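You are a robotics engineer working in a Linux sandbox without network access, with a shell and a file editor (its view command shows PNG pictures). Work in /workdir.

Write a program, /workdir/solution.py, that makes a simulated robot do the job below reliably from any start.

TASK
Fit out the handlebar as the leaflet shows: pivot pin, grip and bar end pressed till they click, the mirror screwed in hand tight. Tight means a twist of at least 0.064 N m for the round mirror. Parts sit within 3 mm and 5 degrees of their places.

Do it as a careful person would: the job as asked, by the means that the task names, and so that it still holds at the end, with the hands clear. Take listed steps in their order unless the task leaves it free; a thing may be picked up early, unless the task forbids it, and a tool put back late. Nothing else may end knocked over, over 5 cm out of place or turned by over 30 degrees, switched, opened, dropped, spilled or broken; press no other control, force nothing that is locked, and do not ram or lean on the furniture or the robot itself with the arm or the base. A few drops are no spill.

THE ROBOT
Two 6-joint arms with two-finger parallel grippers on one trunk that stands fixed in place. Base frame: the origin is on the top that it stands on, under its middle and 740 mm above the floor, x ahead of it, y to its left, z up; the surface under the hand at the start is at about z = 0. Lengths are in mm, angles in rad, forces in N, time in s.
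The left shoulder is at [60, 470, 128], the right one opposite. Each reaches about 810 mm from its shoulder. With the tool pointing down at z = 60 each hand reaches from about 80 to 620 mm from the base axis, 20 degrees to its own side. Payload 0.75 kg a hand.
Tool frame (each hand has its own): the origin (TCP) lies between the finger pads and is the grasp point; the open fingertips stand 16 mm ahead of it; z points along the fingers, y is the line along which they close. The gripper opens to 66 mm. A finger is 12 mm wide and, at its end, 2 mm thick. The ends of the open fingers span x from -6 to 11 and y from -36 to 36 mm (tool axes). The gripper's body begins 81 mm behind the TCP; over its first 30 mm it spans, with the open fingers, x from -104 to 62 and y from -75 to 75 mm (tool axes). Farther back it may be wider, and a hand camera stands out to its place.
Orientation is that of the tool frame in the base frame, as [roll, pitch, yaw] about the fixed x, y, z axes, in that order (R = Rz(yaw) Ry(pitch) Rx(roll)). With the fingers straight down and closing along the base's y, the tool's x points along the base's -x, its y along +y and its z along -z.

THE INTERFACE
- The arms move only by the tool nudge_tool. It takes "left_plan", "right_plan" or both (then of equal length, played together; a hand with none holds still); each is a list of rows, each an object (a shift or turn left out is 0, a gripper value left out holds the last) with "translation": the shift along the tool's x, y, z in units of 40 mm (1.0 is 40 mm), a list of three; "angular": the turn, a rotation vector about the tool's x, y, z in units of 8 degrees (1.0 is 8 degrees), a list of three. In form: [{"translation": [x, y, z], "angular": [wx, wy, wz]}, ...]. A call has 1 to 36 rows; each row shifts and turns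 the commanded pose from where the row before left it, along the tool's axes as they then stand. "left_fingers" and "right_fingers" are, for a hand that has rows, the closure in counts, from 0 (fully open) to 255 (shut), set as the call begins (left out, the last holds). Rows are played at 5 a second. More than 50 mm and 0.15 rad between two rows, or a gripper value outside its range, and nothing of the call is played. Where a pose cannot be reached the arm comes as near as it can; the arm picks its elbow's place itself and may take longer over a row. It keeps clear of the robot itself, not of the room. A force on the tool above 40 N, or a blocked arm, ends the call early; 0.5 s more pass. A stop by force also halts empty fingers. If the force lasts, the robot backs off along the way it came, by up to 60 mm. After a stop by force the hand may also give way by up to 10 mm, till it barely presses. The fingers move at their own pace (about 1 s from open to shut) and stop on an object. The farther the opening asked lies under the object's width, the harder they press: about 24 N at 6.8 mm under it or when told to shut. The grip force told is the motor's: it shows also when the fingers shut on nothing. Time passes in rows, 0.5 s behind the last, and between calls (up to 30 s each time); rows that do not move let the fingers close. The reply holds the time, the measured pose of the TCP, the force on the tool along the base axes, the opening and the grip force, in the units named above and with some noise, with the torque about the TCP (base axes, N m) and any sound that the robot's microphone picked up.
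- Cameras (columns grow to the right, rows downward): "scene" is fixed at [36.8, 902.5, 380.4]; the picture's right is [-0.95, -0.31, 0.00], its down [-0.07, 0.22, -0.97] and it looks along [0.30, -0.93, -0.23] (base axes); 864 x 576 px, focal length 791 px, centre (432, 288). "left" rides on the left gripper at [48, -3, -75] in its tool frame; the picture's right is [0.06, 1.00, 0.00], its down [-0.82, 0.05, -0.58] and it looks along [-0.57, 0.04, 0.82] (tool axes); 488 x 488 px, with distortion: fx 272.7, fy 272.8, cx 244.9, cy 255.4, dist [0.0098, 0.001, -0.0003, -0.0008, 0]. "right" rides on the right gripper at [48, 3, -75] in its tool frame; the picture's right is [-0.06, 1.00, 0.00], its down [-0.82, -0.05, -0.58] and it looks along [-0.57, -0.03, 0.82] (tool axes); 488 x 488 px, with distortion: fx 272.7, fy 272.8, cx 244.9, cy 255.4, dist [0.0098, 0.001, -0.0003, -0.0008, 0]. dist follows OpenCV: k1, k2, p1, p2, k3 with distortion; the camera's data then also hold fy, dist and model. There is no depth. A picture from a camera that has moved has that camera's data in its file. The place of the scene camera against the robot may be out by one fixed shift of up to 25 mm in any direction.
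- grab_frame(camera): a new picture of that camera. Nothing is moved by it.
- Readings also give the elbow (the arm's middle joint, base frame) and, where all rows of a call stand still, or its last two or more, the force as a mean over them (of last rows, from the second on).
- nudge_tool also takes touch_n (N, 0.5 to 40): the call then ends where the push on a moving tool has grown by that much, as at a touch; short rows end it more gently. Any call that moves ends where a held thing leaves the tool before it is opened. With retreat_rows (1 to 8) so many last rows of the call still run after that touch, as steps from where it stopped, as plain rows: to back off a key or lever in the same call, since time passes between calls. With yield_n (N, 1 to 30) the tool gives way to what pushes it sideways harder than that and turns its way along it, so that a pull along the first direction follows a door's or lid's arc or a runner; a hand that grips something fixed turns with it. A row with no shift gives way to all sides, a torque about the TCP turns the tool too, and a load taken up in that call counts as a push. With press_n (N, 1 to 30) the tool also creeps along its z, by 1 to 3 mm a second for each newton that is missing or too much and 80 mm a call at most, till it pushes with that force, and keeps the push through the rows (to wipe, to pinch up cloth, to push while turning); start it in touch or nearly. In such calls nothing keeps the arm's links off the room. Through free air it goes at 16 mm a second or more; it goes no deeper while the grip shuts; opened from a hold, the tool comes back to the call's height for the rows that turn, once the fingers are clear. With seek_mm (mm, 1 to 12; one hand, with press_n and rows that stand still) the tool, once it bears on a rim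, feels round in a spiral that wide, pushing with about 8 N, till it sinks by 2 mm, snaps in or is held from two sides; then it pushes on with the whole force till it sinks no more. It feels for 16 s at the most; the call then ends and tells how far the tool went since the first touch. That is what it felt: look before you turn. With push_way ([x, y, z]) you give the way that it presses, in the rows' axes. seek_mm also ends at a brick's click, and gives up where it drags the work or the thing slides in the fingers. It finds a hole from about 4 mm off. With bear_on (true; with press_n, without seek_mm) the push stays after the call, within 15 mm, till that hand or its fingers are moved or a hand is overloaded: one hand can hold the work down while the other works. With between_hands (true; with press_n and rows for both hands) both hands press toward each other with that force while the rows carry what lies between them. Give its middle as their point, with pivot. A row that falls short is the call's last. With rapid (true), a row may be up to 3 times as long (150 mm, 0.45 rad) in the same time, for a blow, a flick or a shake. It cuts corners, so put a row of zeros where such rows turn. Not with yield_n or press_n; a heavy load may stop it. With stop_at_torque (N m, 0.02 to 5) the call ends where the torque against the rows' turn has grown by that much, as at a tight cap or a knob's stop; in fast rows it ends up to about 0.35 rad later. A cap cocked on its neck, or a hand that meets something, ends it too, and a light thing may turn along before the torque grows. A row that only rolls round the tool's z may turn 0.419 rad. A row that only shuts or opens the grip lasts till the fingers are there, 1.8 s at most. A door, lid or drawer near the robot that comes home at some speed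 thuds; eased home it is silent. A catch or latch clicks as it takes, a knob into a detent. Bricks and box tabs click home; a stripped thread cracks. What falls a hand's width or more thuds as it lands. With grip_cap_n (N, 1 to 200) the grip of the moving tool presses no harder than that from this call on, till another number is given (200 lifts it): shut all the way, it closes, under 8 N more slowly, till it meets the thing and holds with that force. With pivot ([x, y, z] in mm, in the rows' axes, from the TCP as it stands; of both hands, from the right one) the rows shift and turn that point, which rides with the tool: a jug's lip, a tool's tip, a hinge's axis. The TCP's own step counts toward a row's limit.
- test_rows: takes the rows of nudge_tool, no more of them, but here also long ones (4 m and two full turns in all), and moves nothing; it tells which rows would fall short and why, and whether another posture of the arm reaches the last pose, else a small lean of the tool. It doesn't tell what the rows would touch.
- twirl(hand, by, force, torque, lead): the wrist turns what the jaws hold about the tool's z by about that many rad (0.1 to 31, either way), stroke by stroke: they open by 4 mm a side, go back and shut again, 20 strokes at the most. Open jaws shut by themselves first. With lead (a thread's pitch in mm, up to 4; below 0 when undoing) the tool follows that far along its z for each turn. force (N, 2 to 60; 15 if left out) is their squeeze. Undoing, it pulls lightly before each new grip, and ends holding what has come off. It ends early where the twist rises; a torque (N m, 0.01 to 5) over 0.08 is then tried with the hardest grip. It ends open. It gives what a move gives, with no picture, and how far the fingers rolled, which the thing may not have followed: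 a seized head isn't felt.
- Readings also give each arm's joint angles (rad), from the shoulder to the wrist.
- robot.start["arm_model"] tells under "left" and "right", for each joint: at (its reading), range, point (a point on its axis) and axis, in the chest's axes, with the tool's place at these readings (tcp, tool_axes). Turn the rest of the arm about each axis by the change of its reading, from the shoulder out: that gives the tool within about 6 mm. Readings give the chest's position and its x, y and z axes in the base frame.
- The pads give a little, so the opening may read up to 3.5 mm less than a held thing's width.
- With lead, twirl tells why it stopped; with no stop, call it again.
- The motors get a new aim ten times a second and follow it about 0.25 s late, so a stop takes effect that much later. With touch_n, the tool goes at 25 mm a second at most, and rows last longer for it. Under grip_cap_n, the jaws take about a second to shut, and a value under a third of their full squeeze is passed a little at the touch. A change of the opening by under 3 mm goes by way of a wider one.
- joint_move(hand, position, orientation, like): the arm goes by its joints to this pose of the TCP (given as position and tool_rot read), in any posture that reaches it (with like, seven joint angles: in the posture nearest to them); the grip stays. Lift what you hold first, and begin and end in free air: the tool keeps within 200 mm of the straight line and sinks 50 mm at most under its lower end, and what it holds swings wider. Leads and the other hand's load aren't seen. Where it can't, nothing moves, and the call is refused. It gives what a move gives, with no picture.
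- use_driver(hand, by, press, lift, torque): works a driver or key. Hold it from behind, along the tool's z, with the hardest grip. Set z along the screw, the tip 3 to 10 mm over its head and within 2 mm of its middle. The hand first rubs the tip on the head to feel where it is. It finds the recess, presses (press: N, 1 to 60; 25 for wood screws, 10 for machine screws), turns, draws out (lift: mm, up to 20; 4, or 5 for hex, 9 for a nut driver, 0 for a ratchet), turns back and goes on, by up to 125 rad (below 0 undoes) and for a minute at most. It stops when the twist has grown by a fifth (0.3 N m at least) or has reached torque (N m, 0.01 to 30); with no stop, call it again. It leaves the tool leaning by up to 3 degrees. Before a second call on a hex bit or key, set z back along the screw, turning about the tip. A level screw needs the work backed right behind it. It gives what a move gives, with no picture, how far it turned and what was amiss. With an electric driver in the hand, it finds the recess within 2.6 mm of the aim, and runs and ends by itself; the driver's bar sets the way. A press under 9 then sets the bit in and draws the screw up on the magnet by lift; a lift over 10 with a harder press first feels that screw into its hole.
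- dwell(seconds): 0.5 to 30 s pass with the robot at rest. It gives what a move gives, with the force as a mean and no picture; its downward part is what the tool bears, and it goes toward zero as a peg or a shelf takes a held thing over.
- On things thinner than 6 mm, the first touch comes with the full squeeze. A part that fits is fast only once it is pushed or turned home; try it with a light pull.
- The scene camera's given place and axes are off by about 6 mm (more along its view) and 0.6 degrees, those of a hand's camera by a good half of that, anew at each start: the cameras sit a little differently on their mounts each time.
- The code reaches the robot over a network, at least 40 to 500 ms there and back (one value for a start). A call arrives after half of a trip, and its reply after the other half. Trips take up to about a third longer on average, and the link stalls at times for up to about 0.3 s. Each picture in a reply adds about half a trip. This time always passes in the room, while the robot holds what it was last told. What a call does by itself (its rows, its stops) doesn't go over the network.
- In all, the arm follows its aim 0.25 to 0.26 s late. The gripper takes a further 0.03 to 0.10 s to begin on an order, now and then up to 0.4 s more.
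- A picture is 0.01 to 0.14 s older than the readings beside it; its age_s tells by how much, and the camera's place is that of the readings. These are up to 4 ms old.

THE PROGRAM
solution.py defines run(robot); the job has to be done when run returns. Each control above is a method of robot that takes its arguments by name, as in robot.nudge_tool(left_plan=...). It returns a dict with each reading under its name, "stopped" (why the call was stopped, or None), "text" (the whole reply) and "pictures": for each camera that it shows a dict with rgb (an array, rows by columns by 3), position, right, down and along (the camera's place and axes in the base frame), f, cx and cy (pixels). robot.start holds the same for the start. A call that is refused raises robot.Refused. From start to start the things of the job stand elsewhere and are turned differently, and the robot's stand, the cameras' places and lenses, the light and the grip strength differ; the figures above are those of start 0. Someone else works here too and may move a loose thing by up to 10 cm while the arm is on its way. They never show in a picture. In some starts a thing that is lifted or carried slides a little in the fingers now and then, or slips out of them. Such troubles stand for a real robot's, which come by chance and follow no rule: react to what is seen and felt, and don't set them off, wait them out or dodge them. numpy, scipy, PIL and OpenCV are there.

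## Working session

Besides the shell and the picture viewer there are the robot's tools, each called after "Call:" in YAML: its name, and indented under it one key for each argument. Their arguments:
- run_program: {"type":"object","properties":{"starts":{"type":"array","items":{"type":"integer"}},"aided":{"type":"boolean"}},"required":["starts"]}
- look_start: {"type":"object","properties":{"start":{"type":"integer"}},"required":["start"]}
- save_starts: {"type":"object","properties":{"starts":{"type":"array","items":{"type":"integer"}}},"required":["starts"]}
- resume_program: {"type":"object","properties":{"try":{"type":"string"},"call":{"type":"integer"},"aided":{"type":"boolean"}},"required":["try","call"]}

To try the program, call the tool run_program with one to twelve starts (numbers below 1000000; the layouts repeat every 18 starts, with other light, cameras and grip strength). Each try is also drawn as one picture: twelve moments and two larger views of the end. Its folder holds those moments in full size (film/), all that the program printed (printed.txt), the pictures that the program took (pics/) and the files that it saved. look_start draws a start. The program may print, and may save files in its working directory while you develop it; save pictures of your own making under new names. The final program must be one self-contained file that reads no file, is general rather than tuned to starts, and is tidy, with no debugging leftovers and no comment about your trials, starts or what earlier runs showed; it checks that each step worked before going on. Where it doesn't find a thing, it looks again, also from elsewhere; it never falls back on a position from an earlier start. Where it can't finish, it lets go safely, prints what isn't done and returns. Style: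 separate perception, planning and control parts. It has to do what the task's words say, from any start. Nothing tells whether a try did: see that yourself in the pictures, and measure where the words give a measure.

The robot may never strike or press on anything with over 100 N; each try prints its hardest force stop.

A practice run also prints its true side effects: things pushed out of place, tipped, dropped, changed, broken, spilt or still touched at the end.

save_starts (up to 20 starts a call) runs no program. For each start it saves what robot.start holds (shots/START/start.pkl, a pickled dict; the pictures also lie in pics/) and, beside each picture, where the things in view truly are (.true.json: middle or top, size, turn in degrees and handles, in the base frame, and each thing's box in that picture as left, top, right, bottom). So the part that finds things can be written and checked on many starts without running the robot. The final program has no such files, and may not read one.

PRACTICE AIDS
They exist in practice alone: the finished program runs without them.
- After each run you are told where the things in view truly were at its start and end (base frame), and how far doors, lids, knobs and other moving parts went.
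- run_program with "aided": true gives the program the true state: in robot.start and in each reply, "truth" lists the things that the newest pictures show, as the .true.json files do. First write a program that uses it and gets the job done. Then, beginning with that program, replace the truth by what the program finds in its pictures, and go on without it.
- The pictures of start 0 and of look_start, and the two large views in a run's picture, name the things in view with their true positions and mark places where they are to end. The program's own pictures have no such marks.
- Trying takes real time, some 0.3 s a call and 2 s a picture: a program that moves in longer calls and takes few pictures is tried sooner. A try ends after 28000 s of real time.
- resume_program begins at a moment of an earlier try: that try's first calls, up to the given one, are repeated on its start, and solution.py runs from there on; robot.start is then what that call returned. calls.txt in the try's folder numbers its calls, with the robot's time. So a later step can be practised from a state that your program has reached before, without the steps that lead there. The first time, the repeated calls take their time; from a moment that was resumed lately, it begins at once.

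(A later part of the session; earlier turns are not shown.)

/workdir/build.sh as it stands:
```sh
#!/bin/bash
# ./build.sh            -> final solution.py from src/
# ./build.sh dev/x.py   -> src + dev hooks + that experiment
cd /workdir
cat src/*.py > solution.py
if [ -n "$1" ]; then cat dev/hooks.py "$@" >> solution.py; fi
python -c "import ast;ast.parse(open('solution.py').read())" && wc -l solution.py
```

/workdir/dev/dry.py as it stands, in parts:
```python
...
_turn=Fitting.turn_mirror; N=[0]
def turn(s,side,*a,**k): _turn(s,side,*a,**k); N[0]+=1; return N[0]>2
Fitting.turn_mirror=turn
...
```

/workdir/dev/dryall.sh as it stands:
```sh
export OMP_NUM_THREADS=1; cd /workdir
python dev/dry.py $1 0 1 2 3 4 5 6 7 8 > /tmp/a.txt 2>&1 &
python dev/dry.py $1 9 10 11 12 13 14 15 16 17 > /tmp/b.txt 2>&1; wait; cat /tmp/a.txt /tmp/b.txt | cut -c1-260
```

```bash
cd /workdir; chmod +x dev/dryall.sh; ./dev/dryall.sh 2>&1 | cut -c1-260
```

```text
START 0 fit the mirror: the mirror is not home
Not done: fit the mirror
     slide->[281. -42. -39.] slide->[249. -39. -78.] lever[l x74 lean 0 cost 0.4 open 26 fit lean 0 obs 240 el 27 az -64] pin[l x-4 lean 0 cost 0.1 open 31 fit lean 0 obs 203 el 18 az -66] 37s {'rows': 1493}
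START 1 fit the mirror: the mirror is not home
Not done: fit the mirror
     slide->[257. -10. -99.] lever[l x63 lean 26 cost 0.7 open 18 fit lean 9 obs 243 el 27 az -43] pin[l x-4 lean 0 cost 0.1 open 31 fit lean 0 obs 166 el 30 az 63] 45s {'rows': 1452}
START 2 fit the mirror: the mirror is not home
Not done: fit the mirror
     slide->[229. -15. -98.] slide->[255. -17. -86.] lever[l x73 lean 12 cost 0.2 open 26 fit lean 9 obs 243 el 27 az -38] pin[l x-4 lean 0 cost 0.1 open 31 fit lean 0 obs 206 el 29 az -58] 38s {'rows': 1418}
START 3 fit the mirror: the mirror is not home
Not done: fit the mirror
     slide->[256. -16. -83.] lever[l x66 lean 0 cost 0.0 open 26 fit lean 0 obs 241 el 27 az -59] pin[l x-4 lean 0 cost 0.1 open 31 fit lean 0 obs 164 el 19 az -61] 37s {'rows': 1291}
START 4 fit the mirror: the mirror is not home
Not done: fit the mirror
     slide->[267. -10. -94.] lever[l x64 lean 22 cost 0.1 open 26 fit lean 9 obs 242 el 27 az -48] pin[l x-4 lean 0 cost 0.1 open 31 fit lean 0 obs 255 el 28 az 4] 40s {'rows': 1314}
START 5 fit the mirror: the mirror is not home
Not done: fit the mirror
     slide->[254.  -4. -85.] lever[l x66 lean 14 cost 0.0 open 26 fit lean 0 obs 241 el 27 az -57] pin[l x-7 lean 15 cost 0.6 open 31 fit lean 15 obs 206 el 29 az -59] 36s {'rows': 1331}
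START 6 fit the mirror: the mirror is not home
Not done: fit the mirror
     slide->[270. -10. -42.] slide->[255.  -8. -86.] lever[l x66 lean 8 cost 0.0 open 26 fit lean 0 obs 243 el 27 az -37] pin[l x-4 lean 0 cost 0.1 open 31 fit lean 0 obs 206 el 29 az -40] 38s {'rows': 1462}
START 7 fit the mirror: the mirror is not home
Not done: fit the mirror
     slide->[256.  -5. -85.] lever[l x66 lean 0 cost 0.0 open 26 fit lean 0 obs 241 el 27 az -58] pin[l x-4 lean 0 cost 0.1 open 31 fit lean 0 obs 164 el 19 az -59] 38s {'rows': 1267}
START 8 fit the mirror: the mirror is not home
Not done: fit the mirror
     slide->[236. -15. -77.] lever[l x66 lean 0 cost 0.0 open 26 fit lean 0 obs 193 el 39 az -46] pin[l x-4 lean 0 cost 0.1 open 31 fit lean 0 obs 206 el 29 az -67] 37s {'rows': 1376}
START 9 fit the mirror: the mirror is not home
Not done: fit the mirror
     slide->[302. -17. -17.] slide->[255.  -8. -86.] lever[l x66 lean 6 cost 0.3 open 26 fit lean 0 obs 243 el 27 az -37] pin[l x-4 lean 0 cost 0.1 open 31 fit lean 0 obs 206 el 29 az -40] 38s {'rows': 1568}
START 10 fit the mirror: the mirror is not home
Not done: fit the mirror
     slide->[266.  -9. -92.] lever[l x64 lean 9 cost 0.4 open 18 fit lean 9 obs 242 el 27 az -50] pin[l x-4 lean 0 cost 0.1 open 31 fit lean 0 obs 203 el 18 az -52] 39s {'rows': 1253}
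START 11 fit the mirror: the mirror is not home
Not done: fit the mirror
     slide->[254.  -8. -87.] lever[l x66 lean 0 cost 0.0 open 26 fit lean 0 obs 243 el 27 az -37] pin[l x-4 lean 0 cost 0.1 open 31 fit lean 0 obs 206 el 29 az -39] 39s {'rows': 1222}
START 12 fit the mirror: the mirror is not home
Not done: fit the mirror
     slide->[309. -20. 161.] slide->[255. -10. -88.] lever[l x66 lean 0 cost 0.0 open 26 fit lean 0 obs 243 el 15 az -36] pin[l x-4 lean 0 cost 0.1 open 31 fit lean 0 obs 203 el 18 az -38] 40s {'rows': 1478}
START 13 fit the mirror: the mirror is not home
Not done: fit the mirror
     slide->[254.  -9. -83.] lever[l x63 lean 9 cost 0.4 open 26 fit lean 9 obs 241 el 27 az -59] pin[l x-4 lean 0 cost 0.1 open 31 fit lean 0 obs 206 el 29 az -61] 36s {'rows': 1209}
START 14 fit the mirror: the mirror is not home
Not done: fit the mirror
     slide->[256. -11. -88.] lever[l x58 lean 3 cost 0.3 open 26 fit lean 0 obs 244 el 27 az -36] pin[l x-4 lean 0 cost 0.1 open 31 fit lean 0 obs 203 el 18 az -38] 36s {'rows': 1238}
START 15 fit the mirror: the mirror is not home
Not done: fit the mirror
     slide->[255.  -7. -87.] lever[l x66 lean 5 cost 0.0 open 26 fit lean 0 obs 243 el 27 az -37] pin[l x-4 lean 0 cost 0.1 open 31 fit lean 0 obs 206 el 29 az -39] 38s {'rows': 1307}
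START 16 fit the mirror: the mirror is not home
Not done: fit the mirror
     slide->[ 249.   22. -142.] slide->[247.  11. -80.] lever[l x57 lean 9 cost 0.1 open 26 fit lean 9 obs 240 el 27 az -62] pin[l x-0 lean 15 cost 0.0 open 31 fit lean 15 obs 167 el 40 az 62] 41s {'rows': 1438}
START 17 fit the mirror: the mirror is not home
Not done: fit the mirror
     slide->[255.  -8. -87.] lever[l x66 lean 0 cost 0.0 open 26 fit lean 0 obs 243 el 27 az -37] pin[l x-4 lean 0 cost 0.1 open 31 fit lean 0 obs 206 el 29 az -39] 36s {'rows': 1209}
```

```bash
cd /workdir; sed -i 's/def turn(s,side,\*a,\*\*k): _turn(s,side,\*a,\*\*k);/def turn(s,side,*a,**k): s.advance(side,MIRROR,1); _turn(s,side,*a,**k);/' dev/dry.py; OMP_NUM_THREADS=1 python dev/dry.py 3 | cut -c1-100; ./build.sh dev/full.py; python dev/names.py solution.py | grep -v -i "unused\|long" | head
```

```text
START 3 The handlebar is fitted out.
     slide->[256. -16. -83.] lever[l x66 lean 0 cost 0.0 open 26 fit lean 0 obs 241 el 27 az -59] pi
2557 solution.py
```

Call:
run_program:
  starts: [2,4,6,8,9,11,12,13,14,15,16,17]
  aided: true

```text
start 2: the program ran to its end; ended at 1042 s after 631 calls; force stops 0; side effects: none; picture: runs/024_start2/film.png
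truly, at the start (base frame, mm): handlebar stub middle [389.0, -33.0, 57.0], turned -172.0 degrees; brake lever middle [231.0, 328.0, 12.0], turned 179.0 degrees; blue thrust ring middle [303.0, -232.0, 30.0], turned -73.0 degrees; throttle tube middle [355.0, -312.0, 31.0], turned -91.0 degrees; hand grip middle [436.0, -338.0, 35.0], turned 80.0 degrees; red bar end middle [271.0, -329.0, 29.0], turned 72.0 degrees; round mirror middle [462.0, 322.0, 95.0], turned -93.0 degrees; grip board middle [374.0, -319.0, 12.0], turned -108.0 degrees; lever board middle [376.0, 326.0, 17.0], turned -93.0 degrees; washing basket middle [393.0, 784.0, 43.0], turned -90.0 degrees; teal t-shirt middle [515.0, 792.0, 38.0], its own corners (two of the hem, then the upper outer ends) [[387.0, 841.0, 6.0], [457.0, 684.0, 6.0], [534.0, 711.0, 18.0], [478.0, 845.0, 5.0]], the middle of its top edge [558.0, 710.0, 8.0], 13% lying open; teal t-shirt middle [263.0, 782.0, 40.0], its own corners (two of the hem, then the upper outer ends) [[328.0, 802.0, 6.0], [316.0, 812.0, 6.0], [348.0, 777.0, 5.0], [299.0, 897.0, 44.0]], the middle of its top edge [215.0, 814.0, 80.0], 12% lying open
truly, at the end (base frame, mm): handlebar stub middle [243.0, -16.0, 57.0], turned -85.0 degrees; brake lever middle [293.0, -13.0, 82.0], turned -86.0 degrees; pivot pin middle [273.0, 59.0, 90.0], turned 19.0 degrees; hand grip middle [246.0, -60.0, 85.0], turned 46.0 degrees; red bar end middle [251.0, -116.0, 85.0], turned 27.0 degrees; round mirror middle [236.0, 58.0, 185.0], turned 92.0 degrees; lever board middle [376.0, 326.0, 17.0], turned -93.0 degrees; grip board middle [376.0, -319.0, 12.0], turned -108.0 degrees
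[21] STEP find the stub and the boards True sim 35 s cpu 14 s
[33] STEP find the loose parts True sim 62 s cpu 24 s
[72] STEP turn the stub to the arms True sim 143 s cpu 31 s
[103] wiggle brake lever
[127] wiggle brake lever
[139] wiggle brake lever
fit the brake lever: the brake lever is not home
[206] STEP fit the brake lever True sim 341 s cpu 60 s
[206]   TRUE brake lever [ 0.4 50.2 83. ] yaw 0.0 tilt 2 stub [243.0, -16.0, 57.0] -85.0
[247] REPLY nudge_tool ['heard: snap']
[257] STEP fit the pivot pin True sim 416 s cpu 71 s
[257]   TRUE pivot pin [-72.1  36.4  90. ] yaw 104.0 tilt 0 stub [243.0, -16.0, 57.0] -85.0
[316] STEP fit the thrust ring True sim 508 s cpu 83 s
[316]   TRUE blue thrust ring [-23.1   0.   85. ] yaw -90.0 tilt 90 stub [243.0, -16.0, 57.0] -85.0
[367] STEP fit the throttle tube True sim 586 s cpu 95 s
[367]   TRUE throttle tube [38.1 -0.3 85. ] yaw 90.0 tilt 90 stub [243.0, -16.0, 57.0] -85.0
[415] REPLY nudge_tool ['heard: snap']
[425] STEP fit the hand grip True sim 665 s cpu 108 s
[425]   TRUE hand grip [44.1 -0.8 85. ] yaw 156.0 tilt 90 stub [243.0, -16.0, 57.0] -85.0
[455] wiggle bar end
[470] REPLY nudge_tool ['heard: snap']
[480] STEP fit the bar end True sim 748 s cpu 118 s
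[480]   TRUE red bar end [100.3  -0.7  85. ] yaw 110.0 tilt 90 stub [243.0, -16.0, 57.0] -85.0
[629] STEP fit the mirror True sim 1031 s cpu 144 s
[629]   TRUE round mirror [-74.3  -0.5 185. ] yaw 177.0 tilt 0 stub [243.0, -16.0, 57.0] -85.0
[631] STEP clear the hands True sim 1042 s cpu 145 s
The handlebar is fitted out.

start 4: the program ran to its end; ended at 2080 s after 954 calls; force stops 0; side effects: none; picture: runs/024_start4/film.png
truly, at the start (base frame, mm): handlebar stub middle [275.0, -51.0, 57.0], turned -146.0 degrees; brake lever middle [301.0, 270.0, 22.0], turned -55.0 degrees; blue thrust ring middle [201.0, -306.0, 30.0], turned -49.0 degrees; throttle tube middle [281.0, -358.0, 31.0], turned -67.0 degrees; pivot pin middle [183.0, 99.0, 17.0], turned -53.0 degrees; hand grip middle [366.0, -349.0, 35.0], turned 104.0 degrees; red bar end middle [211.0, -408.0, 29.0], turned 95.0 degrees; round mirror middle [407.0, 269.0, 95.0], turned -101.0 degrees; grip board middle [301.0, -357.0, 12.0], turned -85.0 degrees; lever board middle [323.0, 285.0, 17.0], turned -101.0 degrees; teal t-shirt middle [213.0, 732.0, 40.0], its own corners (two of the hem, then the upper outer ends) [[278.0, 752.0, 6.0], [266.0, 762.0, 6.0], [298.0, 727.0, 5.0], [249.0, 847.0, 44.0]], the middle of its top edge [165.0, 764.0, 80.0], 12% lying open; washing basket middle [343.0, 734.0, 43.0], turned -90.0 degrees; teal t-shirt middle [465.0, 742.0, 38.0], its own corners (two of the hem, then the upper outer ends) [[337.0, 791.0, 6.0], [407.0, 634.0, 6.0], [484.0, 661.0, 18.0], [428.0, 795.0, 5.0]], the middle of its top edge [508.0, 660.0, 8.0], 13% lying open
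truly, at the end (base frame, mm): handlebar stub middle [263.0, -10.0, 57.0], turned -97.0 degrees; brake lever middle [311.0, -17.0, 82.0], turned -99.0 degrees; pivot pin middle [308.0, 57.0, 90.0], turned 9.0 degrees; hand grip middle [258.0, -53.0, 85.0], turned -3.0 degrees; red bar end middle [251.0, -109.0, 85.0], turned -5.0 degrees; round mirror middle [271.0, 64.0, 185.0], turned 83.0 degrees; grip board middle [302.0, -356.0, 12.0], turned -85.0 degrees; lever board middle [323.0, 285.0, 17.0], turned -101.0 degrees; teal t-shirt middle [213.0, 732.0, 40.0], its own corners (two of the hem, then the upper outer ends) [[278.0, 752.0, 6.0], [266.0, 762.0, 6.0], [298.0, 727.0, 5.0], [249.0, 847.0, 44.0]], the middle of its top edge [165.0, 764.0, 80.0], 12% lying open; washing basket middle [343.0, 734.0, 43.0], turned -90.0 degrees
[12] STEP find the stub and the boards True sim 25 s cpu 11 s
find the loose parts: the pivot pin was not found
[159] STEP find the loose parts True sim 435 s cpu 114 s
[177] STEP turn the stub to the arms True sim 484 s cpu 118 s
[224] STEP fit the brake lever True sim 576 s cpu 130 s
[224]   TRUE brake lever [ 2.  49.6 82. ] yaw 0.0 tilt 2 stub [263.0, -10.0, 57.0] -97.0
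[267] REPLY nudge_tool ['heard: snap']
[277] STEP fit the pivot pin True sim 677 s cpu 142 s
[277]   TRUE pivot pin [-72.   36.5  90. ] yaw 106.0 tilt 0 stub [263.0, -10.0, 57.0] -97.0
[335] STEP fit the thrust ring True sim 793 s cpu 157 s
[335]   TRUE blue thrust ring [-23.2   0.2  85. ] yaw 88.0 tilt 90 stub [263.0, -10.0, 57.0] -97.0
[392] STEP fit the throttle tube True sim 906 s cpu 171 s
[392]   TRUE throttle tube [38.3 -0.3 85. ] yaw 90.0 tilt 90 stub [263.0, -10.0, 57.0] -97.0
[436] REPLY nudge_tool ['heard: snap']
[446] STEP fit the hand grip True sim 1022 s cpu 184 s
[446]   TRUE hand grip [43.3  0.3 85. ] yaw 91.0 tilt 90 stub [263.0, -10.0, 57.0] -97.0
[495] REPLY nudge_tool ['heard: snap']
[505] STEP fit the bar end True sim 1132 s cpu 197 s
[505]   TRUE red bar end [99.7  0.2 85. ] yaw 89.0 tilt 90 stub [263.0, -10.0, 57.0] -97.0
[543] wiggle mirror
[557] wiggle mirror
[571] wiggle mirror
[589] wiggle mirror
[600] wiggle mirror
fit the mirror: the mirror does not go in
[626] wiggle mirror
[638] wiggle mirror
[648] wiggle mirror
[667] wiggle mirror
[678] wiggle mirror
fit the mirror: the mirror does not go in
[700] wiggle mirror
[717] wiggle mirror
[736] wiggle mirror
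[755] wiggle mirror
[775] wiggle mirror
fit the mirror: the mirror does not go in
fit the mirror: the mirror is not home
[953] STEP fit the mirror True sim 2072 s cpu 312 s
[953]   TRUE round mirror [-74.4  -1.1 185. ] yaw 180.0 tilt 0 stub [263.0, -10.0, 57.0] -97.0
[954] STEP clear the hands True sim 2079 s cpu 312 s
The handlebar is fitted out.

start 6: the program ran to its end; ended at 939 s after 530 calls; force stops 0; side effects: none; picture: runs/024_start6/film.png
truly, at the start (base frame, mm): handlebar stub middle [301.0, -11.0, 57.0], turned 66.0 degrees; brake lever middle [200.0, 259.0, 11.0], turned -128.0 degrees; blue thrust ring middle [306.0, -261.0, 30.0], turned -65.0 degrees; throttle tube middle [368.0, -334.0, 31.0], turned -84.0 degrees; pivot pin middle [308.0, 314.0, 26.0], turned 49.0 degrees; hand grip middle [452.0, -349.0, 35.0], turned 87.0 degrees; red bar end middle [287.0, -361.0, 29.0], turned 79.0 degrees; round mirror middle [451.0, 322.0, 95.0], turned -88.0 degrees; grip board middle [388.0, -338.0, 12.0], turned -101.0 degrees; lever board middle [365.0, 318.0, 17.0], turned -88.0 degrees; handlebar leaflet middle [667.0, 0.0, 133.0], turned -91.0 degrees
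truly, at the end (base frame, mm): handlebar stub middle [253.0, -5.0, 57.0], turned -84.0 degrees; brake lever middle [301.0, -1.0, 82.0], turned -86.0 degrees; pivot pin middle [281.0, 70.0, 90.0], turned 85.0 degrees; hand grip middle [257.0, -48.0, 85.0], turned -177.0 degrees; red bar end middle [263.0, -105.0, 85.0], turned -177.0 degrees; round mirror middle [244.0, 68.0, 185.0], turned 92.0 degrees; grip board middle [389.0, -338.0, 12.0], turned -101.0 degrees; lever board middle [365.0, 318.0, 17.0], turned -88.0 degrees
[12] STEP find the stub and the boards True sim 21 s cpu 10 s
[24] STEP find the loose parts True sim 49 s cpu 20 s
[69] STEP turn the stub to the arms True sim 153 s cpu 28 s
[119] STEP fit the brake lever True sim 233 s cpu 42 s
[119]   TRUE brake lever [ 2.1 49.  82. ] yaw -1.0 tilt 2 stub [253.0, -5.0, 57.0] -84.0
[158] REPLY nudge_tool ['heard: snap']
[168] STEP fit the pivot pin True sim 301 s cpu 52 s
[168]   TRUE pivot pin [-71.7  35.7  90. ] yaw 169.0 tilt 0 stub [253.0, -5.0, 57.0] -84.0
[232] STEP fit the thrust ring True sim 404 s cpu 65 s
[232]   TRUE blue thrust ring [-23.2  -0.6  85. ] yaw -91.0 tilt 90 stub [253.0, -5.0, 57.0] -84.0
[285] STEP fit the throttle tube True sim 486 s cpu 78 s
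[285]   TRUE throttle tube [39.2 -0.1 85. ] yaw 90.0 tilt 90 stub [253.0, -5.0, 57.0] -84.0
[330] REPLY nudge_tool ['heard: snap']
[340] STEP fit the hand grip True sim 576 s cpu 90 s
[340]   TRUE hand grip [43.2 -0.5 85. ] yaw -95.0 tilt 90 stub [253.0, -5.0, 57.0] -84.0
[378] REPLY nudge_tool ['heard: snap']
[388] STEP fit the bar end True sim 652 s cpu 102 s
[388]   TRUE red bar end [100.5  -0.5  85. ] yaw -69.0 tilt 89 stub [253.0, -5.0, 57.0] -84.0
[528] STEP fit the mirror True sim 928 s cpu 126 s
[528]   TRUE round mirror [-73.5  -1.3 185. ] yaw 176.0 tilt 0 stub [253.0, -5.0, 57.0] -84.0
[530] STEP clear the hands True sim 939 s cpu 127 s
The handlebar is fitted out.

start 8: the program ran to its end; ended at 920 s after 526 calls; force stops 0; side effects: none; picture: runs/024_start8/film.png
truly, at the start (base frame, mm): handlebar stub middle [321.0, -41.0, 57.0], turned 45.0 degrees; brake lever middle [156.0, 257.0, 6.0], turned -65.0 degrees; blue thrust ring middle [273.0, -289.0, 30.0], turned -59.0 degrees; throttle tube middle [343.0, -355.0, 31.0], turned -78.0 degrees; pivot pin middle [296.0, 122.0, 17.0], turned 130.0 degrees; hand grip middle [427.0, -362.0, 35.0], turned 93.0 degrees; red bar end middle [264.0, -391.0, 29.0], turned 85.0 degrees; round mirror middle [435.0, 292.0, 95.0], turned -89.0 degrees; grip board middle [363.0, -357.0, 12.0], turned -95.0 degrees; lever board middle [349.0, 290.0, 17.0], turned -89.0 degrees; washing basket middle [393.0, 784.0, 43.0], turned -90.0 degrees; teal t-shirt middle [515.0, 792.0, 38.0], its own corners (two of the hem, then the upper outer ends) [[387.0, 841.0, 6.0], [457.0, 684.0, 6.0], [534.0, 711.0, 18.0], [478.0, 845.0, 5.0]], the middle of its top edge [558.0, 710.0, 8.0],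 13% lying open; teal t-shirt middle [263.0, 782.0, 40.0], its own corners (two of the hem, then the upper outer ends) [[328.0, 802.0, 6.0], [316.0, 812.0, 6.0], [348.0, 777.0, 5.0], [299.0, 897.0, 44.0]], the middle of its top edge [215.0, 814.0, 80.0], 12% lying open
truly, at the end (base frame, mm): handlebar stub middle [225.0, -11.0, 57.0], turned -78.0 degrees; brake lever middle [273.0, -1.0, 82.0], turned -79.0 degrees; pivot pin middle [245.0, 67.0, 90.0], turned -158.0 degrees; hand grip middle [235.0, -53.0, 85.0], turned 35.0 degrees; red bar end middle [247.0, -109.0, 85.0], turned 90.0 degrees; round mirror middle [208.0, 61.0, 185.0], turned 88.0 degrees; grip board middle [363.0, -357.0, 12.0], turned -95.0 degrees; lever board middle [349.0, 290.0, 17.0], turned -89.0 degrees
[12] STEP find the stub and the boards True sim 21 s cpu 11 s
[24] STEP find the loose parts True sim 49 s cpu 21 s
[47] STEP turn the stub to the arms True sim 107 s cpu 25 s
[102] STEP fit the brake lever True sim 210 s cpu 41 s
[102]   TRUE brake lever [ 1.4 49.8 82. ] yaw 0.0 tilt 2 stub [225.0, -11.0, 57.0] -78.0
[141] REPLY nudge_tool ['heard: snap']
[151] STEP fit the pivot pin True sim 284 s cpu 52 s
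[151]   TRUE pivot pin [-72.1  35.8  90. ] yaw -80.0 tilt 1 stub [225.0, -11.0, 57.0] -78.0
[209] STEP fit the thrust ring True sim 377 s cpu 64 s
[209]   TRUE blue thrust ring [-23.5  -0.1  85. ] yaw 90.0 tilt 90 stub [225.0, -11.0, 57.0] -78.0
[265] STEP fit the throttle tube True sim 459 s cpu 76 s
[265]   TRUE throttle tube [38.8 -0.1 85. ] yaw 90.0 tilt 90 stub [225.0, -11.0, 57.0] -78.0
[300] wiggle hand grip
[320] REPLY nudge_tool ['heard: snap']
[330] STEP fit the hand grip True sim 562 s cpu 88 s
[330]   TRUE hand grip [43.2  1.  85. ] yaw 105.0 tilt 90 stub [225.0, -11.0, 57.0] -78.0
[375] REPLY nudge_tool ['heard: snap']
[385] STEP fit the bar end True sim 643 s cpu 99 s
[385]   TRUE red bar end [100.4   1.1  85. ] yaw 171.0 tilt 91 stub [225.0, -11.0, 57.0] -78.0
[524] STEP fit the mirror True sim 910 s cpu 120 s
[524]   TRUE round mirror [-74.   -1.7 185. ] yaw 166.0 tilt 0 stub [225.0, -11.0, 57.0] -78.0
[526] STEP clear the hands True sim 920 s cpu 120 s
The handlebar is fitted out.

start 9: the program ran to its end; ended at 978 s after 543 calls; force stops 0; side effects: none; picture: runs/024_start9/film.png
truly, at the start (base frame, mm): handlebar stub middle [424.0, -39.0, 57.0], turned 96.0 degrees; brake lever middle [254.0, 391.0, 14.0], turned -34.0 degrees; blue thrust ring middle [277.0, -287.0, 30.0], turned -58.0 degrees; throttle tube middle [348.0, -351.0, 31.0], turned -76.0 degrees; hand grip middle [433.0, -356.0, 35.0], turned 95.0 degrees; red bar end middle [270.0, -389.0, 29.0], turned 86.0 degrees; round mirror middle [423.0, 316.0, 95.0], turned -100.0 degrees; grip board middle [368.0, -353.0, 12.0], turned -94.0 degrees; lever board middle [339.0, 332.0, 17.0], turned -100.0 degrees; washing basket middle [393.0, 784.0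, 43.0], turned -90.0 degrees; teal t-shirt middle [515.0, 792.0, 38.0], its own corners (two of the hem, then the upper outer ends) [[387.0, 841.0, 6.0], [457.0, 684.0, 6.0], [534.0, 711.0, 18.0], [478.0, 845.0, 5.0]], the middle of its top edge [558.0, 710.0, 8.0], 13% lying open; teal t-shirt middle [263.0, 782.0, 40.0], its own corners (two of the hem, then the upper outer ends) [[328.0, 802.0, 6.0], [316.0, 812.0, 6.0], [348.0, 777.0, 5.0], [299.0, 897.0, 44.0]], the middle of its top edge [215.0, 814.0, 80.0], 12% lying open
truly, at the end (base frame, mm): handlebar stub middle [212.0, -16.0, 57.0], turned -81.0 degrees; brake lever middle [261.0, -9.0, 83.0], turned -82.0 degrees; pivot pin middle [236.0, 60.0, 91.0], turned -52.0 degrees; hand grip middle [219.0, -59.0, 85.0], turned -174.0 degrees; red bar end middle [227.0, -115.0, 85.0], turned 20.0 degrees; round mirror middle [199.0, 57.0, 185.0], turned 85.0 degrees; lever board middle [339.0, 332.0, 17.0], turned -100.0 degrees; grip board middle [370.0, -353.0, 12.0], turned -94.0 degrees
[12] STEP find the stub and the boards True sim 20 s cpu 10 s
[33] STEP find the loose parts True sim 69 s cpu 28 s
[76] STEP turn the stub to the arms True sim 175 s cpu 36 s
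[122] STEP fit the brake lever True sim 260 s cpu 54 s
[122]   TRUE brake lever [-0.2 49.6 83. ] yaw 0.0 tilt 2 stub [212.0, -17.0, 57.0] -81.0
[158] REPLY nudge_tool ['heard: snap']
[168] STEP fit the pivot pin True sim 331 s cpu 64 s
[168]   TRUE pivot pin [-72.3  35.7  91. ] yaw 29.0 tilt 1 stub [212.0, -17.0, 57.0] -81.0
[229] STEP fit the thrust ring True sim 428 s cpu 76 s
[229]   TRUE blue thrust ring [-24.3  -0.2  85. ] yaw 90.0 tilt 90 stub [212.0, -17.0, 57.0] -81.0
[262] wiggle throttle tube
[286] STEP fit the throttle tube True sim 514 s cpu 91 s
[286]   TRUE throttle tube [38.5 -0.  85. ] yaw 90.0 tilt 90 stub [212.0, -17.0, 57.0] -81.0
[331] REPLY nudge_tool ['heard: snap']
[341] STEP fit the hand grip True sim 604 s cpu 104 s
[341]   TRUE hand grip [43.6  0.2 85. ] yaw -94.0 tilt 90 stub [212.0, -16.0, 57.0] -81.0
[392] REPLY nudge_tool ['heard: snap']
[402] STEP fit the bar end True sim 693 s cpu 114 s
[402]   TRUE red bar end [100.1  -0.7  85. ] yaw 108.0 tilt 92 stub [212.0, -16.0, 57.0] -81.0
[541] STEP fit the mirror True sim 968 s cpu 140 s
[541]   TRUE round mirror [-74.1  -1.4 185. ] yaw 166.0 tilt 0 stub [212.0, -16.0, 57.0] -81.0
[543] STEP clear the hands True sim 978 s cpu 141 s
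The handlebar is fitted out.

start 11: the program ran to its end; ended at 890 s after 555 calls; force stops 0; side effects: none; picture: runs/024_start11/film.png
truly, at the start (base frame, mm): handlebar stub middle [199.0, -15.0, 57.0], turned -75.0 degrees; brake lever middle [339.0, 272.0, 15.0], turned -161.0 degrees; blue thrust ring middle [266.0, -268.0, 30.0], turned -45.0 degrees; throttle tube middle [349.0, -315.0, 31.0], turned -64.0 degrees; pivot pin middle [237.0, 235.0, 17.0], turned -148.0 degrees; hand grip middle [433.0, -301.0, 35.0], turned 107.0 degrees; red bar end middle [282.0, -369.0, 29.0], turned 99.0 degrees; round mirror middle [452.0, 353.0, 95.0], turned -79.0 degrees; grip board middle [369.0, -312.0, 12.0], turned -81.0 degrees; lever board middle [367.0, 338.0, 17.0], turned -79.0 degrees; handlebar leaflet middle [660.0, 25.0, 133.0], turned -87.0 degrees
truly, at the end (base frame, mm): handlebar stub middle [244.0, -6.0, 57.0], turned -87.0 degrees; brake lever middle [294.0, -4.0, 83.0], turned -87.0 degrees; pivot pin middle [276.0, 68.0, 90.0], turned -95.0 degrees; hand grip middle [247.0, -49.0, 85.0], turned 10.0 degrees; red bar end middle [250.0, -106.0, 85.0], turned 20.0 degrees; round mirror middle [239.0, 68.0, 185.0], turned 97.0 degrees; lever board middle [367.0, 338.0, 17.0], turned -79.0 degrees; grip board middle [370.0, -312.0, 12.0], turned -81.0 degrees
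[35] STEP find the stub and the boards True sim 62 s cpu 20 s
[50] STEP find the loose parts True sim 90 s cpu 31 s
[68] STEP turn the stub to the arms True sim 123 s cpu 35 s
[102] wiggle brake lever
[118] wiggle brake lever
[135] STEP fit the brake lever True sim 234 s cpu 49 s
[135]   TRUE brake lever [-0.4 50.1 83. ] yaw 0.0 tilt 2 stub [244.0, -6.0, 57.0] -87.0
[171] REPLY nudge_tool ['heard: snap']
[181] STEP fit the pivot pin True sim 294 s cpu 59 s
[181]   TRUE pivot pin [-72.2  35.8  90. ] yaw -8.0 tilt 1 stub [244.0, -6.0, 57.0] -87.0
[239] STEP fit the thrust ring True sim 377 s cpu 71 s
[239]   TRUE blue thrust ring [-23.    0.2  85. ] yaw -87.0 tilt 90 stub [244.0, -6.0, 57.0] -87.0
[293] STEP fit the throttle tube True sim 460 s cpu 82 s
[293]   TRUE throttle tube [39.1  1.  85. ] yaw 91.0 tilt 90 stub [244.0, -6.0, 57.0] -87.0
[345] REPLY nudge_tool ['heard: snap']
[355] STEP fit the hand grip True sim 550 s cpu 94 s
[355]   TRUE hand grip [43.1  0.7 85. ] yaw 214.0 tilt 90 stub [244.0, -6.0, 57.0] -87.0
[395] REPLY nudge_tool ['heard: snap']
[405] STEP fit the bar end True sim 618 s cpu 104 s
[405]   TRUE red bar end [100.2   0.8  85. ] yaw 86.0 tilt 90 stub [244.0, -6.0, 57.0] -87.0
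[553] STEP fit the mirror True sim 880 s cpu 125 s
[553]   TRUE round mirror [-74.2  -1.1 185. ] yaw 184.0 tilt 0 stub [244.0, -6.0, 57.0] -87.0
[555] STEP clear the hands True sim 890 s cpu 126 s
The handlebar is fitted out.

start 12: the program ran to its end; ended at 614 s after 261 calls; force stops 0; side effects: none; picture: runs/024_start12/film.png
truly, at the start (base frame, mm): handlebar stub middle [350.0, -8.0, 57.0], turned 95.0 degrees; brake lever middle [255.0, 261.0, 15.0], turned -24.0 degrees; blue thrust ring middle [178.0, -352.0, 30.0], turned -42.0 degrees; throttle tube middle [265.0, -394.0, 31.0], turned -60.0 degrees; hand grip middle [347.0, -375.0, 35.0], turned 111.0 degrees; red bar end middle [200.0, -452.0, 29.0], turned 102.0 degrees; round mirror middle [387.0, 295.0, 95.0], turned -92.0 degrees; grip board middle [284.0, -390.0, 12.0], turned -78.0 degrees; lever board middle [301.0, 298.0, 17.0], turned -92.0 degrees; teal t-shirt middle [465.0, 742.0, 38.0], its own corners (two of the hem, then the upper outer ends) [[337.0, 791.0, 6.0], [407.0, 634.0, 6.0], [484.0, 661.0, 18.0], [428.0, 795.0, 5.0]], the middle of its top edge [508.0, 660.0, 8.0], 13% lying open; washing basket middle [343.0, 734.0, 43.0], turned -90.0 degrees; teal t-shirt middle [213.0, 732.0, 40.0], its own corners (two of the hem, then the upper outer ends) [[278.0, 752.0, 6.0], [266.0, 762.0, 6.0], [298.0, 727.0, 5.0], [249.0, 847.0, 44.0]], the middle of its top edge [165.0, 764.0, 80.0], 12% lying open
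truly, at the end (base frame, mm): handlebar stub middle [267.0, -10.0, 57.0], turned -94.0 degrees; brake lever middle [317.0, -13.0, 83.0], turned -94.0 degrees; blue thrust ring middle [179.0, -372.0, 17.0], turned -45.0 degrees; throttle tube middle [261.0, -395.0, 31.0], turned -167.0 degrees; pivot pin middle [308.0, 60.0, 90.0], turned 48.0 degrees; hand grip middle [343.0, -375.0, 35.0], turned -167.0 degrees; red bar end middle [197.0, -453.0, 29.0], turned 91.0 degrees; round mirror middle [387.0, 295.0, 95.0], turned -92.0 degrees; grip board middle [280.0, -391.0, 12.0], turned -77.0 degrees; lever board middle [301.0, 298.0, 17.0], turned -92.0 degrees; teal t-shirt middle [213.0, 732.0, 40.0], its own corners (two of the hem, then the upper outer ends) [[278.0, 752.0, 6.0], [266.0, 762.0, 6.0], [298.0, 727.0, 5.0], [249.0, 847.0, 44.0]], the middle of its top edge [165.0, 764.0, 80.0], 12% lying open; washing basket middle [343.0, 734.0, 43.0], turned -90.0 degrees
[12] STEP find the stub and the boards True sim 23 s cpu 10 s
[24] STEP find the loose parts True sim 54 s cpu 21 s
[67] STEP turn the stub to the arms True sim 173 s cpu 31 s
[99] wiggle brake lever
[116] STEP fit the brake lever True sim 265 s cpu 42 s
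[116]   TRUE brake lever [-0.5 50.1 83. ] yaw 0.0 tilt 2 stub [267.0, -10.0, 57.0] -94.0
[154] REPLY nudge_tool ['heard: snap']
[164] STEP fit the pivot pin True sim 350 s cpu 52 s
[164]   TRUE pivot pin [-72.7  36.   90. ] yaw 142.0 tilt 0 stub [267.0, -10.0, 57.0] -94.0
fit the thrust ring: the fingers missed the thrust ring
fit the thrust ring: the thrust ring is not where it was
fit the thrust ring: the thrust ring is not where it was
fit the thrust ring: the thrust ring is not where it was
fit the thrust ring: the thrust ring is not where it was
fit the thrust ring: the thrust ring is not where it was
[259] STEP fit the thrust ring False sim 603 s cpu 99 s
[259]   TRUE blue thrust ring [367.3 -62.5  17. ] yaw 49.0 tilt 163 stub [267.0, -10.0, 57.0] -94.0
[261] STEP clear the hands True sim 614 s cpu 100 s
Not done: fit the thrust ring; fit the throttle tube; fit the hand grip; fit the bar end; fit the mirror

start 13: the program ran to its end; ended at 1006 s after 614 calls; force stops 0; side effects: none; picture: runs/024_start13/film.png
truly, at the start (base frame, mm): handlebar stub middle [297.0, -26.0, 57.0], turned -136.0 degrees; brake lever middle [198.0, 349.0, 14.0], turned 67.0 degrees; blue thrust ring middle [181.0, -261.0, 30.0], turned -52.0 degrees; throttle tube middle [259.0, -317.0, 31.0], turned -70.0 degrees; pivot pin middle [355.0, 140.0, 17.0], turned -8.0 degrees; hand grip middle [344.0, -312.0, 35.0], turned 101.0 degrees; red bar end middle [186.0, -363.0, 29.0], turned 93.0 degrees; round mirror middle [374.0, 311.0, 95.0], turned -81.0 degrees; grip board middle [279.0, -316.0, 12.0], turned -87.0 degrees; lever board middle [289.0, 299.0, 17.0], turned -81.0 degrees; teal t-shirt middle [465.0, 742.0, 38.0], its own corners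 (two of the hem, then the upper outer ends) [[337.0, 791.0, 6.0], [407.0, 634.0, 6.0], [484.0, 661.0, 18.0], [428.0, 795.0, 5.0]], the middle of its top edge [508.0, 660.0, 8.0], 13% lying open; washing basket middle [343.0, 734.0, 43.0], turned -90.0 degrees; teal t-shirt middle [213.0, 732.0, 40.0], its own corners (two of the hem, then the upper outer ends) [[278.0, 752.0, 6.0], [266.0, 762.0, 6.0], [298.0, 727.0, 5.0], [249.0, 847.0, 44.0]], the middle of its top edge [165.0, 764.0, 80.0], 12% lying open
truly, at the end (base frame, mm): handlebar stub middle [257.0, -11.0, 57.0], turned -86.0 degrees; brake lever middle [306.0, -8.0, 82.0], turned -87.0 degrees; pivot pin middle [288.0, 64.0, 90.0], turned 43.0 degrees; hand grip middle [260.0, -54.0, 85.0], turned -176.0 degrees; red bar end middle [265.0, -111.0, 85.0], turned 6.0 degrees; round mirror middle [250.0, 63.0, 185.0], turned 96.0 degrees; grip board middle [280.0, -316.0, 12.0], turned -87.0 degrees; lever board middle [289.0, 299.0, 17.0], turned -81.0 degrees; washing basket middle [343.0, 734.0, 43.0], turned -90.0 degrees
[12] STEP find the stub and the boards True sim 21 s cpu 10 s
[24] STEP find the loose parts True sim 48 s cpu 21 s
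[43] STEP turn the stub to the arms True sim 85 s cpu 25 s
[94] STEP fit the brake lever True sim 175 s cpu 37 s
[94]   TRUE brake lever [ 0.5 50.1 83. ] yaw -1.0 tilt 2 stub [257.0, -11.0, 57.0] -86.0
[130] REPLY nudge_tool ['heard: snap']
[140] STEP fit the pivot pin True sim 236 s cpu 47 s
[140]   TRUE pivot pin [-72.7  36.2  90. ] yaw 129.0 tilt 1 stub [257.0, -11.0, 57.0] -86.0
[178] wiggle thrust ring
[207] STEP fit the thrust ring True sim 342 s cpu 59 s
[207]   TRUE blue thrust ring [-23.1  -0.4  85. ] yaw 92.0 tilt 90 stub [257.0, -11.0, 57.0] -86.0
[257] STEP fit the throttle tube True sim 414 s cpu 70 s
[257]   TRUE throttle tube [38.1  0.3 85. ] yaw 90.0 tilt 90 stub [257.0, -11.0, 57.0] -86.0
[299] REPLY nudge_tool ['heard: snap']
[309] STEP fit the hand grip True sim 486 s cpu 81 s
[309]   TRUE hand grip [43.1 -0.  85. ] yaw -91.0 tilt 90 stub [257.0, -11.0, 57.0] -86.0
[320] REPLY nudge_tool ["right hand out of reach, approached as far as the arm can: row 3 (row 3: the arm would meet the robot's body; short by 4.0 mm and 0.0 rad)"]
fit the bar end: a move ended early (out of reach)
[334] REPLY nudge_tool ["right hand out of reach, approached as far as the arm can: row 3 (row 3: the arm would meet the robot's body; short by 4.0 mm and 0.0 rad)"]
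fit the bar end: a move ended early (out of reach)
[349] REPLY nudge_tool ["right hand out of reach, approached as far as the arm can: row 3 (row 3: the arm would meet the robot's body; short by 3.0 mm and 0.0 rad)"]
fit the bar end: a move ended early (out of reach)
[363] REPLY nudge_tool ["right hand out of reach, approached as far as the arm can: row 3 (row 3: the arm would meet the robot's body; short by 4.0 mm and 0.0 rad)"]
fit the bar end: a move ended early (out of reach)
[407] REPLY nudge_tool ['heard: snap']
[417] STEP fit the bar end True sim 659 s cpu 103 s
[417]   TRUE red bar end [100.3   1.   85. ] yaw 92.0 tilt 91 stub [257.0, -11.0, 57.0] -86.0
[457] wiggle mirror
[476] wiggle mirror
[503] wiggle mirror
[612] STEP fit the mirror True sim 995 s cpu 138 s
[612]   TRUE round mirror [-74.3  -1.8 185. ] yaw 182.0 tilt 0 stub [257.0, -11.0, 57.0] -86.0
[614] STEP clear the hands True sim 1006 s cpu 139 s
The handlebar is fitted out.

start 14: the program ran to its end; ended at 1004 s after 597 calls; force stops 0; side effects: none; picture: runs/024_start14/film.png
truly, at the start (base frame, mm): handlebar stub middle [273.0, -34.0, 57.0], turned -140.0 degrees; brake lever middle [190.0, 301.0, 14.0], turned 133.0 degrees; blue thrust ring middle [197.0, -340.0, 30.0], turned -53.0 degrees; throttle tube middle [273.0, -398.0, 31.0], turned -72.0 degrees; pivot pin middle [452.0, 204.0, 26.0], turned 78.0 degrees; hand grip middle [358.0, -396.0, 35.0], turned 99.0 degrees; red bar end middle [199.0, -442.0, 29.0], turned 91.0 degrees; round mirror middle [403.0, 282.0, 95.0], turned -88.0 degrees; grip board middle [293.0, -398.0, 12.0], turned -89.0 degrees; lever board middle [317.0, 279.0, 17.0], turned -88.0 degrees; handlebar leaflet middle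 [579.0, -122.0, 133.0], turned -91.0 degrees; teal t-shirt middle [465.0, 742.0, 38.0], its own corners (two of the hem, then the upper outer ends) [[337.0, 791.0, 6.0], [407.0, 634.0, 6.0], [484.0, 661.0, 18.0], [428.0, 795.0, 5.0]], the middle of its top edge [508.0, 660.0, 8.0], 13% lying open; washing basket middle [343.0, 734.0, 43.0], turned -90.0 degrees; teal t-shirt middle [213.0, 732.0, 40.0], its own corners (two of the hem, then the upper outer ends) [[278.0, 752.0, 6.0], [266.0, 762.0, 6.0], [298.0, 727.0, 5.0], [249.0, 847.0, 44.0]], the middle of its top edge [165.0, 764.0, 80.0], 12% lying open
truly, at the end (base frame, mm): handlebar stub middle [255.0, -10.0, 57.0], turned -89.0 degrees; brake lever middle [304.0, -10.0, 83.0], turned -90.0 degrees; blue thrust ring middle [255.0, 13.0, 85.0], turned 1.0 degrees; throttle tube middle [256.0, -49.0, 85.0], turned -180.0 degrees; pivot pin middle [290.0, 62.0, 90.0], turned 88.0 degrees; hand grip middle [256.0, -53.0, 85.0], turned 179.0 degrees; red bar end middle [257.0, -110.0, 85.0], turned 1.0 degrees; round mirror middle [253.0, 64.0, 185.0], turned 92.0 degrees; grip board middle [296.0, -398.0, 12.0], turned -89.0 degrees; lever board middle [317.0, 279.0, 17.0], turned -88.0 degrees; handlebar leaflet middle [579.0, -122.0, 133.0], turned -91.0 degrees; teal t-shirt middle [213.0, 732.0, 40.0], its own corners (two of the hem, then the upper outer ends) [[278.0, 752.0, 6.0], [266.0, 762.0, 6.0], [298.0, 727.0, 5.0], [249.0, 847.0, 44.0]], the middle of its top edge [165.0, 764.0, 80.0], 12% lying open; washing basket middle [343.0, 734.0, 43.0], turned -90.0 degrees
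[12] STEP find the stub and the boards True sim 20 s cpu 10 s
[30] STEP find the loose parts True sim 58 s cpu 25 s
[50] STEP turn the stub to the arms True sim 100 s cpu 29 s
[66] REPLY nudge_tool ['stopped in row 1 (left hand): the held thing left the tool; the commanded pose is now the measured one']
fit the brake lever: a move ended early (stopped in row 1 (left hand): the held thing left the tool; the commanded pose is now the measured one)
[92] REPLY nudge_tool ['stopped in row 8 (left hand): the held thing left the tool; the commanded pose is now the measured one']
fit the brake lever: a move ended early (stopped in row 8 (left hand): the held thing left the tool; the commanded pose is now the measured one)
[137] wiggle brake lever
[154] STEP fit the brake lever True sim 287 s cpu 63 s
[154]   TRUE brake lever [ 0.9 50.  83. ] yaw -1.0 tilt 2 stub [255.0, -10.0, 57.0] -89.0
[191] REPLY nudge_tool ['heard: snap']
[201] STEP fit the pivot pin True sim 357 s cpu 72 s
[201]   TRUE pivot pin [-71.4  36.3  90. ] yaw 177.0 tilt 0 stub [255.0, -10.0, 57.0] -89.0
[236] wiggle thrust ring
[265] STEP fit the thrust ring True sim 461 s cpu 86 s
[265]   TRUE blue thrust ring [-23.    0.4  85. ] yaw 90.0 tilt 90 stub [255.0, -10.0, 57.0] -89.0
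[331] STEP fit the throttle tube True sim 557 s cpu 100 s
[331]   TRUE throttle tube [39.   0.3 85. ] yaw 90.0 tilt 90 stub [255.0, -10.0, 57.0] -89.0
[381] REPLY nudge_tool ['heard: snap']
[391] STEP fit the hand grip True sim 647 s cpu 114 s
[391]   TRUE hand grip [44.   0.2 85. ] yaw 269.0 tilt 90 stub [255.0, -10.0, 57.0] -89.0
[422] wiggle bar end
[437] REPLY nudge_tool ['heard: snap']
[447] STEP fit the bar end True sim 727 s cpu 124 s
[447]   TRUE red bar end [100.    0.3  85. ] yaw 90.0 tilt 90 stub [255.0, -10.0, 57.0] -89.0
[595] STEP fit the mirror True sim 993 s cpu 146 s
[595]   TRUE round mirror [-74.   -0.7 185. ] yaw 181.0 tilt 0 stub [255.0, -10.0, 57.0] -89.0
[597] STEP clear the hands True sim 1004 s cpu 148 s
The handlebar is fitted out.

start 15: the program ran to its end; ended at 852 s after 501 calls; force stops 0; side effects: none; picture: runs/024_start15/film.png
truly, at the start (base frame, mm): handlebar stub middle [359.0, -52.0, 57.0], turned -32.0 degrees; brake lever middle [392.0, 400.0, 15.0], turned -91.0 degrees; blue thrust ring middle [257.0, -254.0, 30.0], turned -63.0 degrees; throttle tube middle [322.0, -324.0, 31.0], turned -81.0 degrees; pivot pin middle [263.0, 365.0, 26.0], turned 121.0 degrees; hand grip middle [406.0, -336.0, 35.0], turned 90.0 degrees; red bar end middle [242.0, -355.0, 29.0], turned 81.0 degrees; round mirror middle [443.0, 308.0, 95.0], turned -111.0 degrees; grip board middle [342.0, -328.0, 12.0], turned -99.0 degrees; lever board middle [362.0, 339.0, 17.0], turned -111.0 degrees; handlebar leaflet middle [651.0, -53.0, 133.0], turned -92.0 degrees
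truly, at the end (base frame, mm): handlebar stub middle [250.0, -16.0, 57.0], turned -87.0 degrees; brake lever middle [299.0, -14.0, 82.0], turned -88.0 degrees; pivot pin middle [282.0, 58.0, 90.0], turned 154.0 degrees; hand grip middle [252.0, -59.0, 85.0], turned 179.0 degrees; red bar end middle [255.0, -116.0, 85.0], turned 176.0 degrees; round mirror middle [245.0, 58.0, 185.0], turned 91.0 degrees; grip board middle [342.0, -328.0, 12.0], turned -99.0 degrees; lever board middle [362.0, 339.0, 17.0], turned -111.0 degrees
[12] STEP find the stub and the boards True sim 20 s cpu 10 s
[24] STEP find the loose parts True sim 46 s cpu 19 s
[43] STEP turn the stub to the arms True sim 87 s cpu 23 s
[96] STEP fit the brake lever True sim 177 s cpu 36 s
[96]   TRUE brake lever [ 0.6 50.  82. ] yaw 0.0 tilt 2 stub [250.0, -16.0, 57.0] -87.0
[135] REPLY nudge_tool ['heard: snap']
[145] STEP fit the pivot pin True sim 247 s cpu 46 s
[145]   TRUE pivot pin [-72.2  35.8  90. ] yaw 241.0 tilt 0 stub [250.0, -16.0, 57.0] -87.0
[198] STEP fit the thrust ring True sim 332 s cpu 56 s
[198]   TRUE blue thrust ring [-23.    0.2  85. ] yaw 86.0 tilt 89 stub [250.0, -16.0, 57.0] -87.0
[249] STEP fit the throttle tube True sim 409 s cpu 69 s
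[249]   TRUE throttle tube [38.1  0.  85. ] yaw -90.0 tilt 90 stub [250.0, -16.0, 57.0] -87.0
[291] REPLY nudge_tool ['heard: snap']
[301] STEP fit the hand grip True sim 492 s cpu 81 s
[301]   TRUE hand grip [43.  -0.3 85. ] yaw 266.0 tilt 90 stub [250.0, -16.0, 57.0] -87.0
[340] REPLY nudge_tool ['heard: snap']
[350] STEP fit the bar end True sim 562 s cpu 92 s
[350]   TRUE red bar end [100.1  -0.2  85. ] yaw -83.0 tilt 90 stub [250.0, -16.0, 57.0] -87.0
[499] STEP fit the mirror True sim 841 s cpu 116 s
[499]   TRUE round mirror [-74.2  -1.1 185. ] yaw 178.0 tilt 0 stub [250.0, -16.0, 57.0] -87.0
[501] STEP clear the hands True sim 851 s cpu 117 s
The handlebar is fitted out.

start 16: the program ran to its end; ended at 858 s after 519 calls; force stops 0; side effects: none; picture: runs/024_start16/film.png
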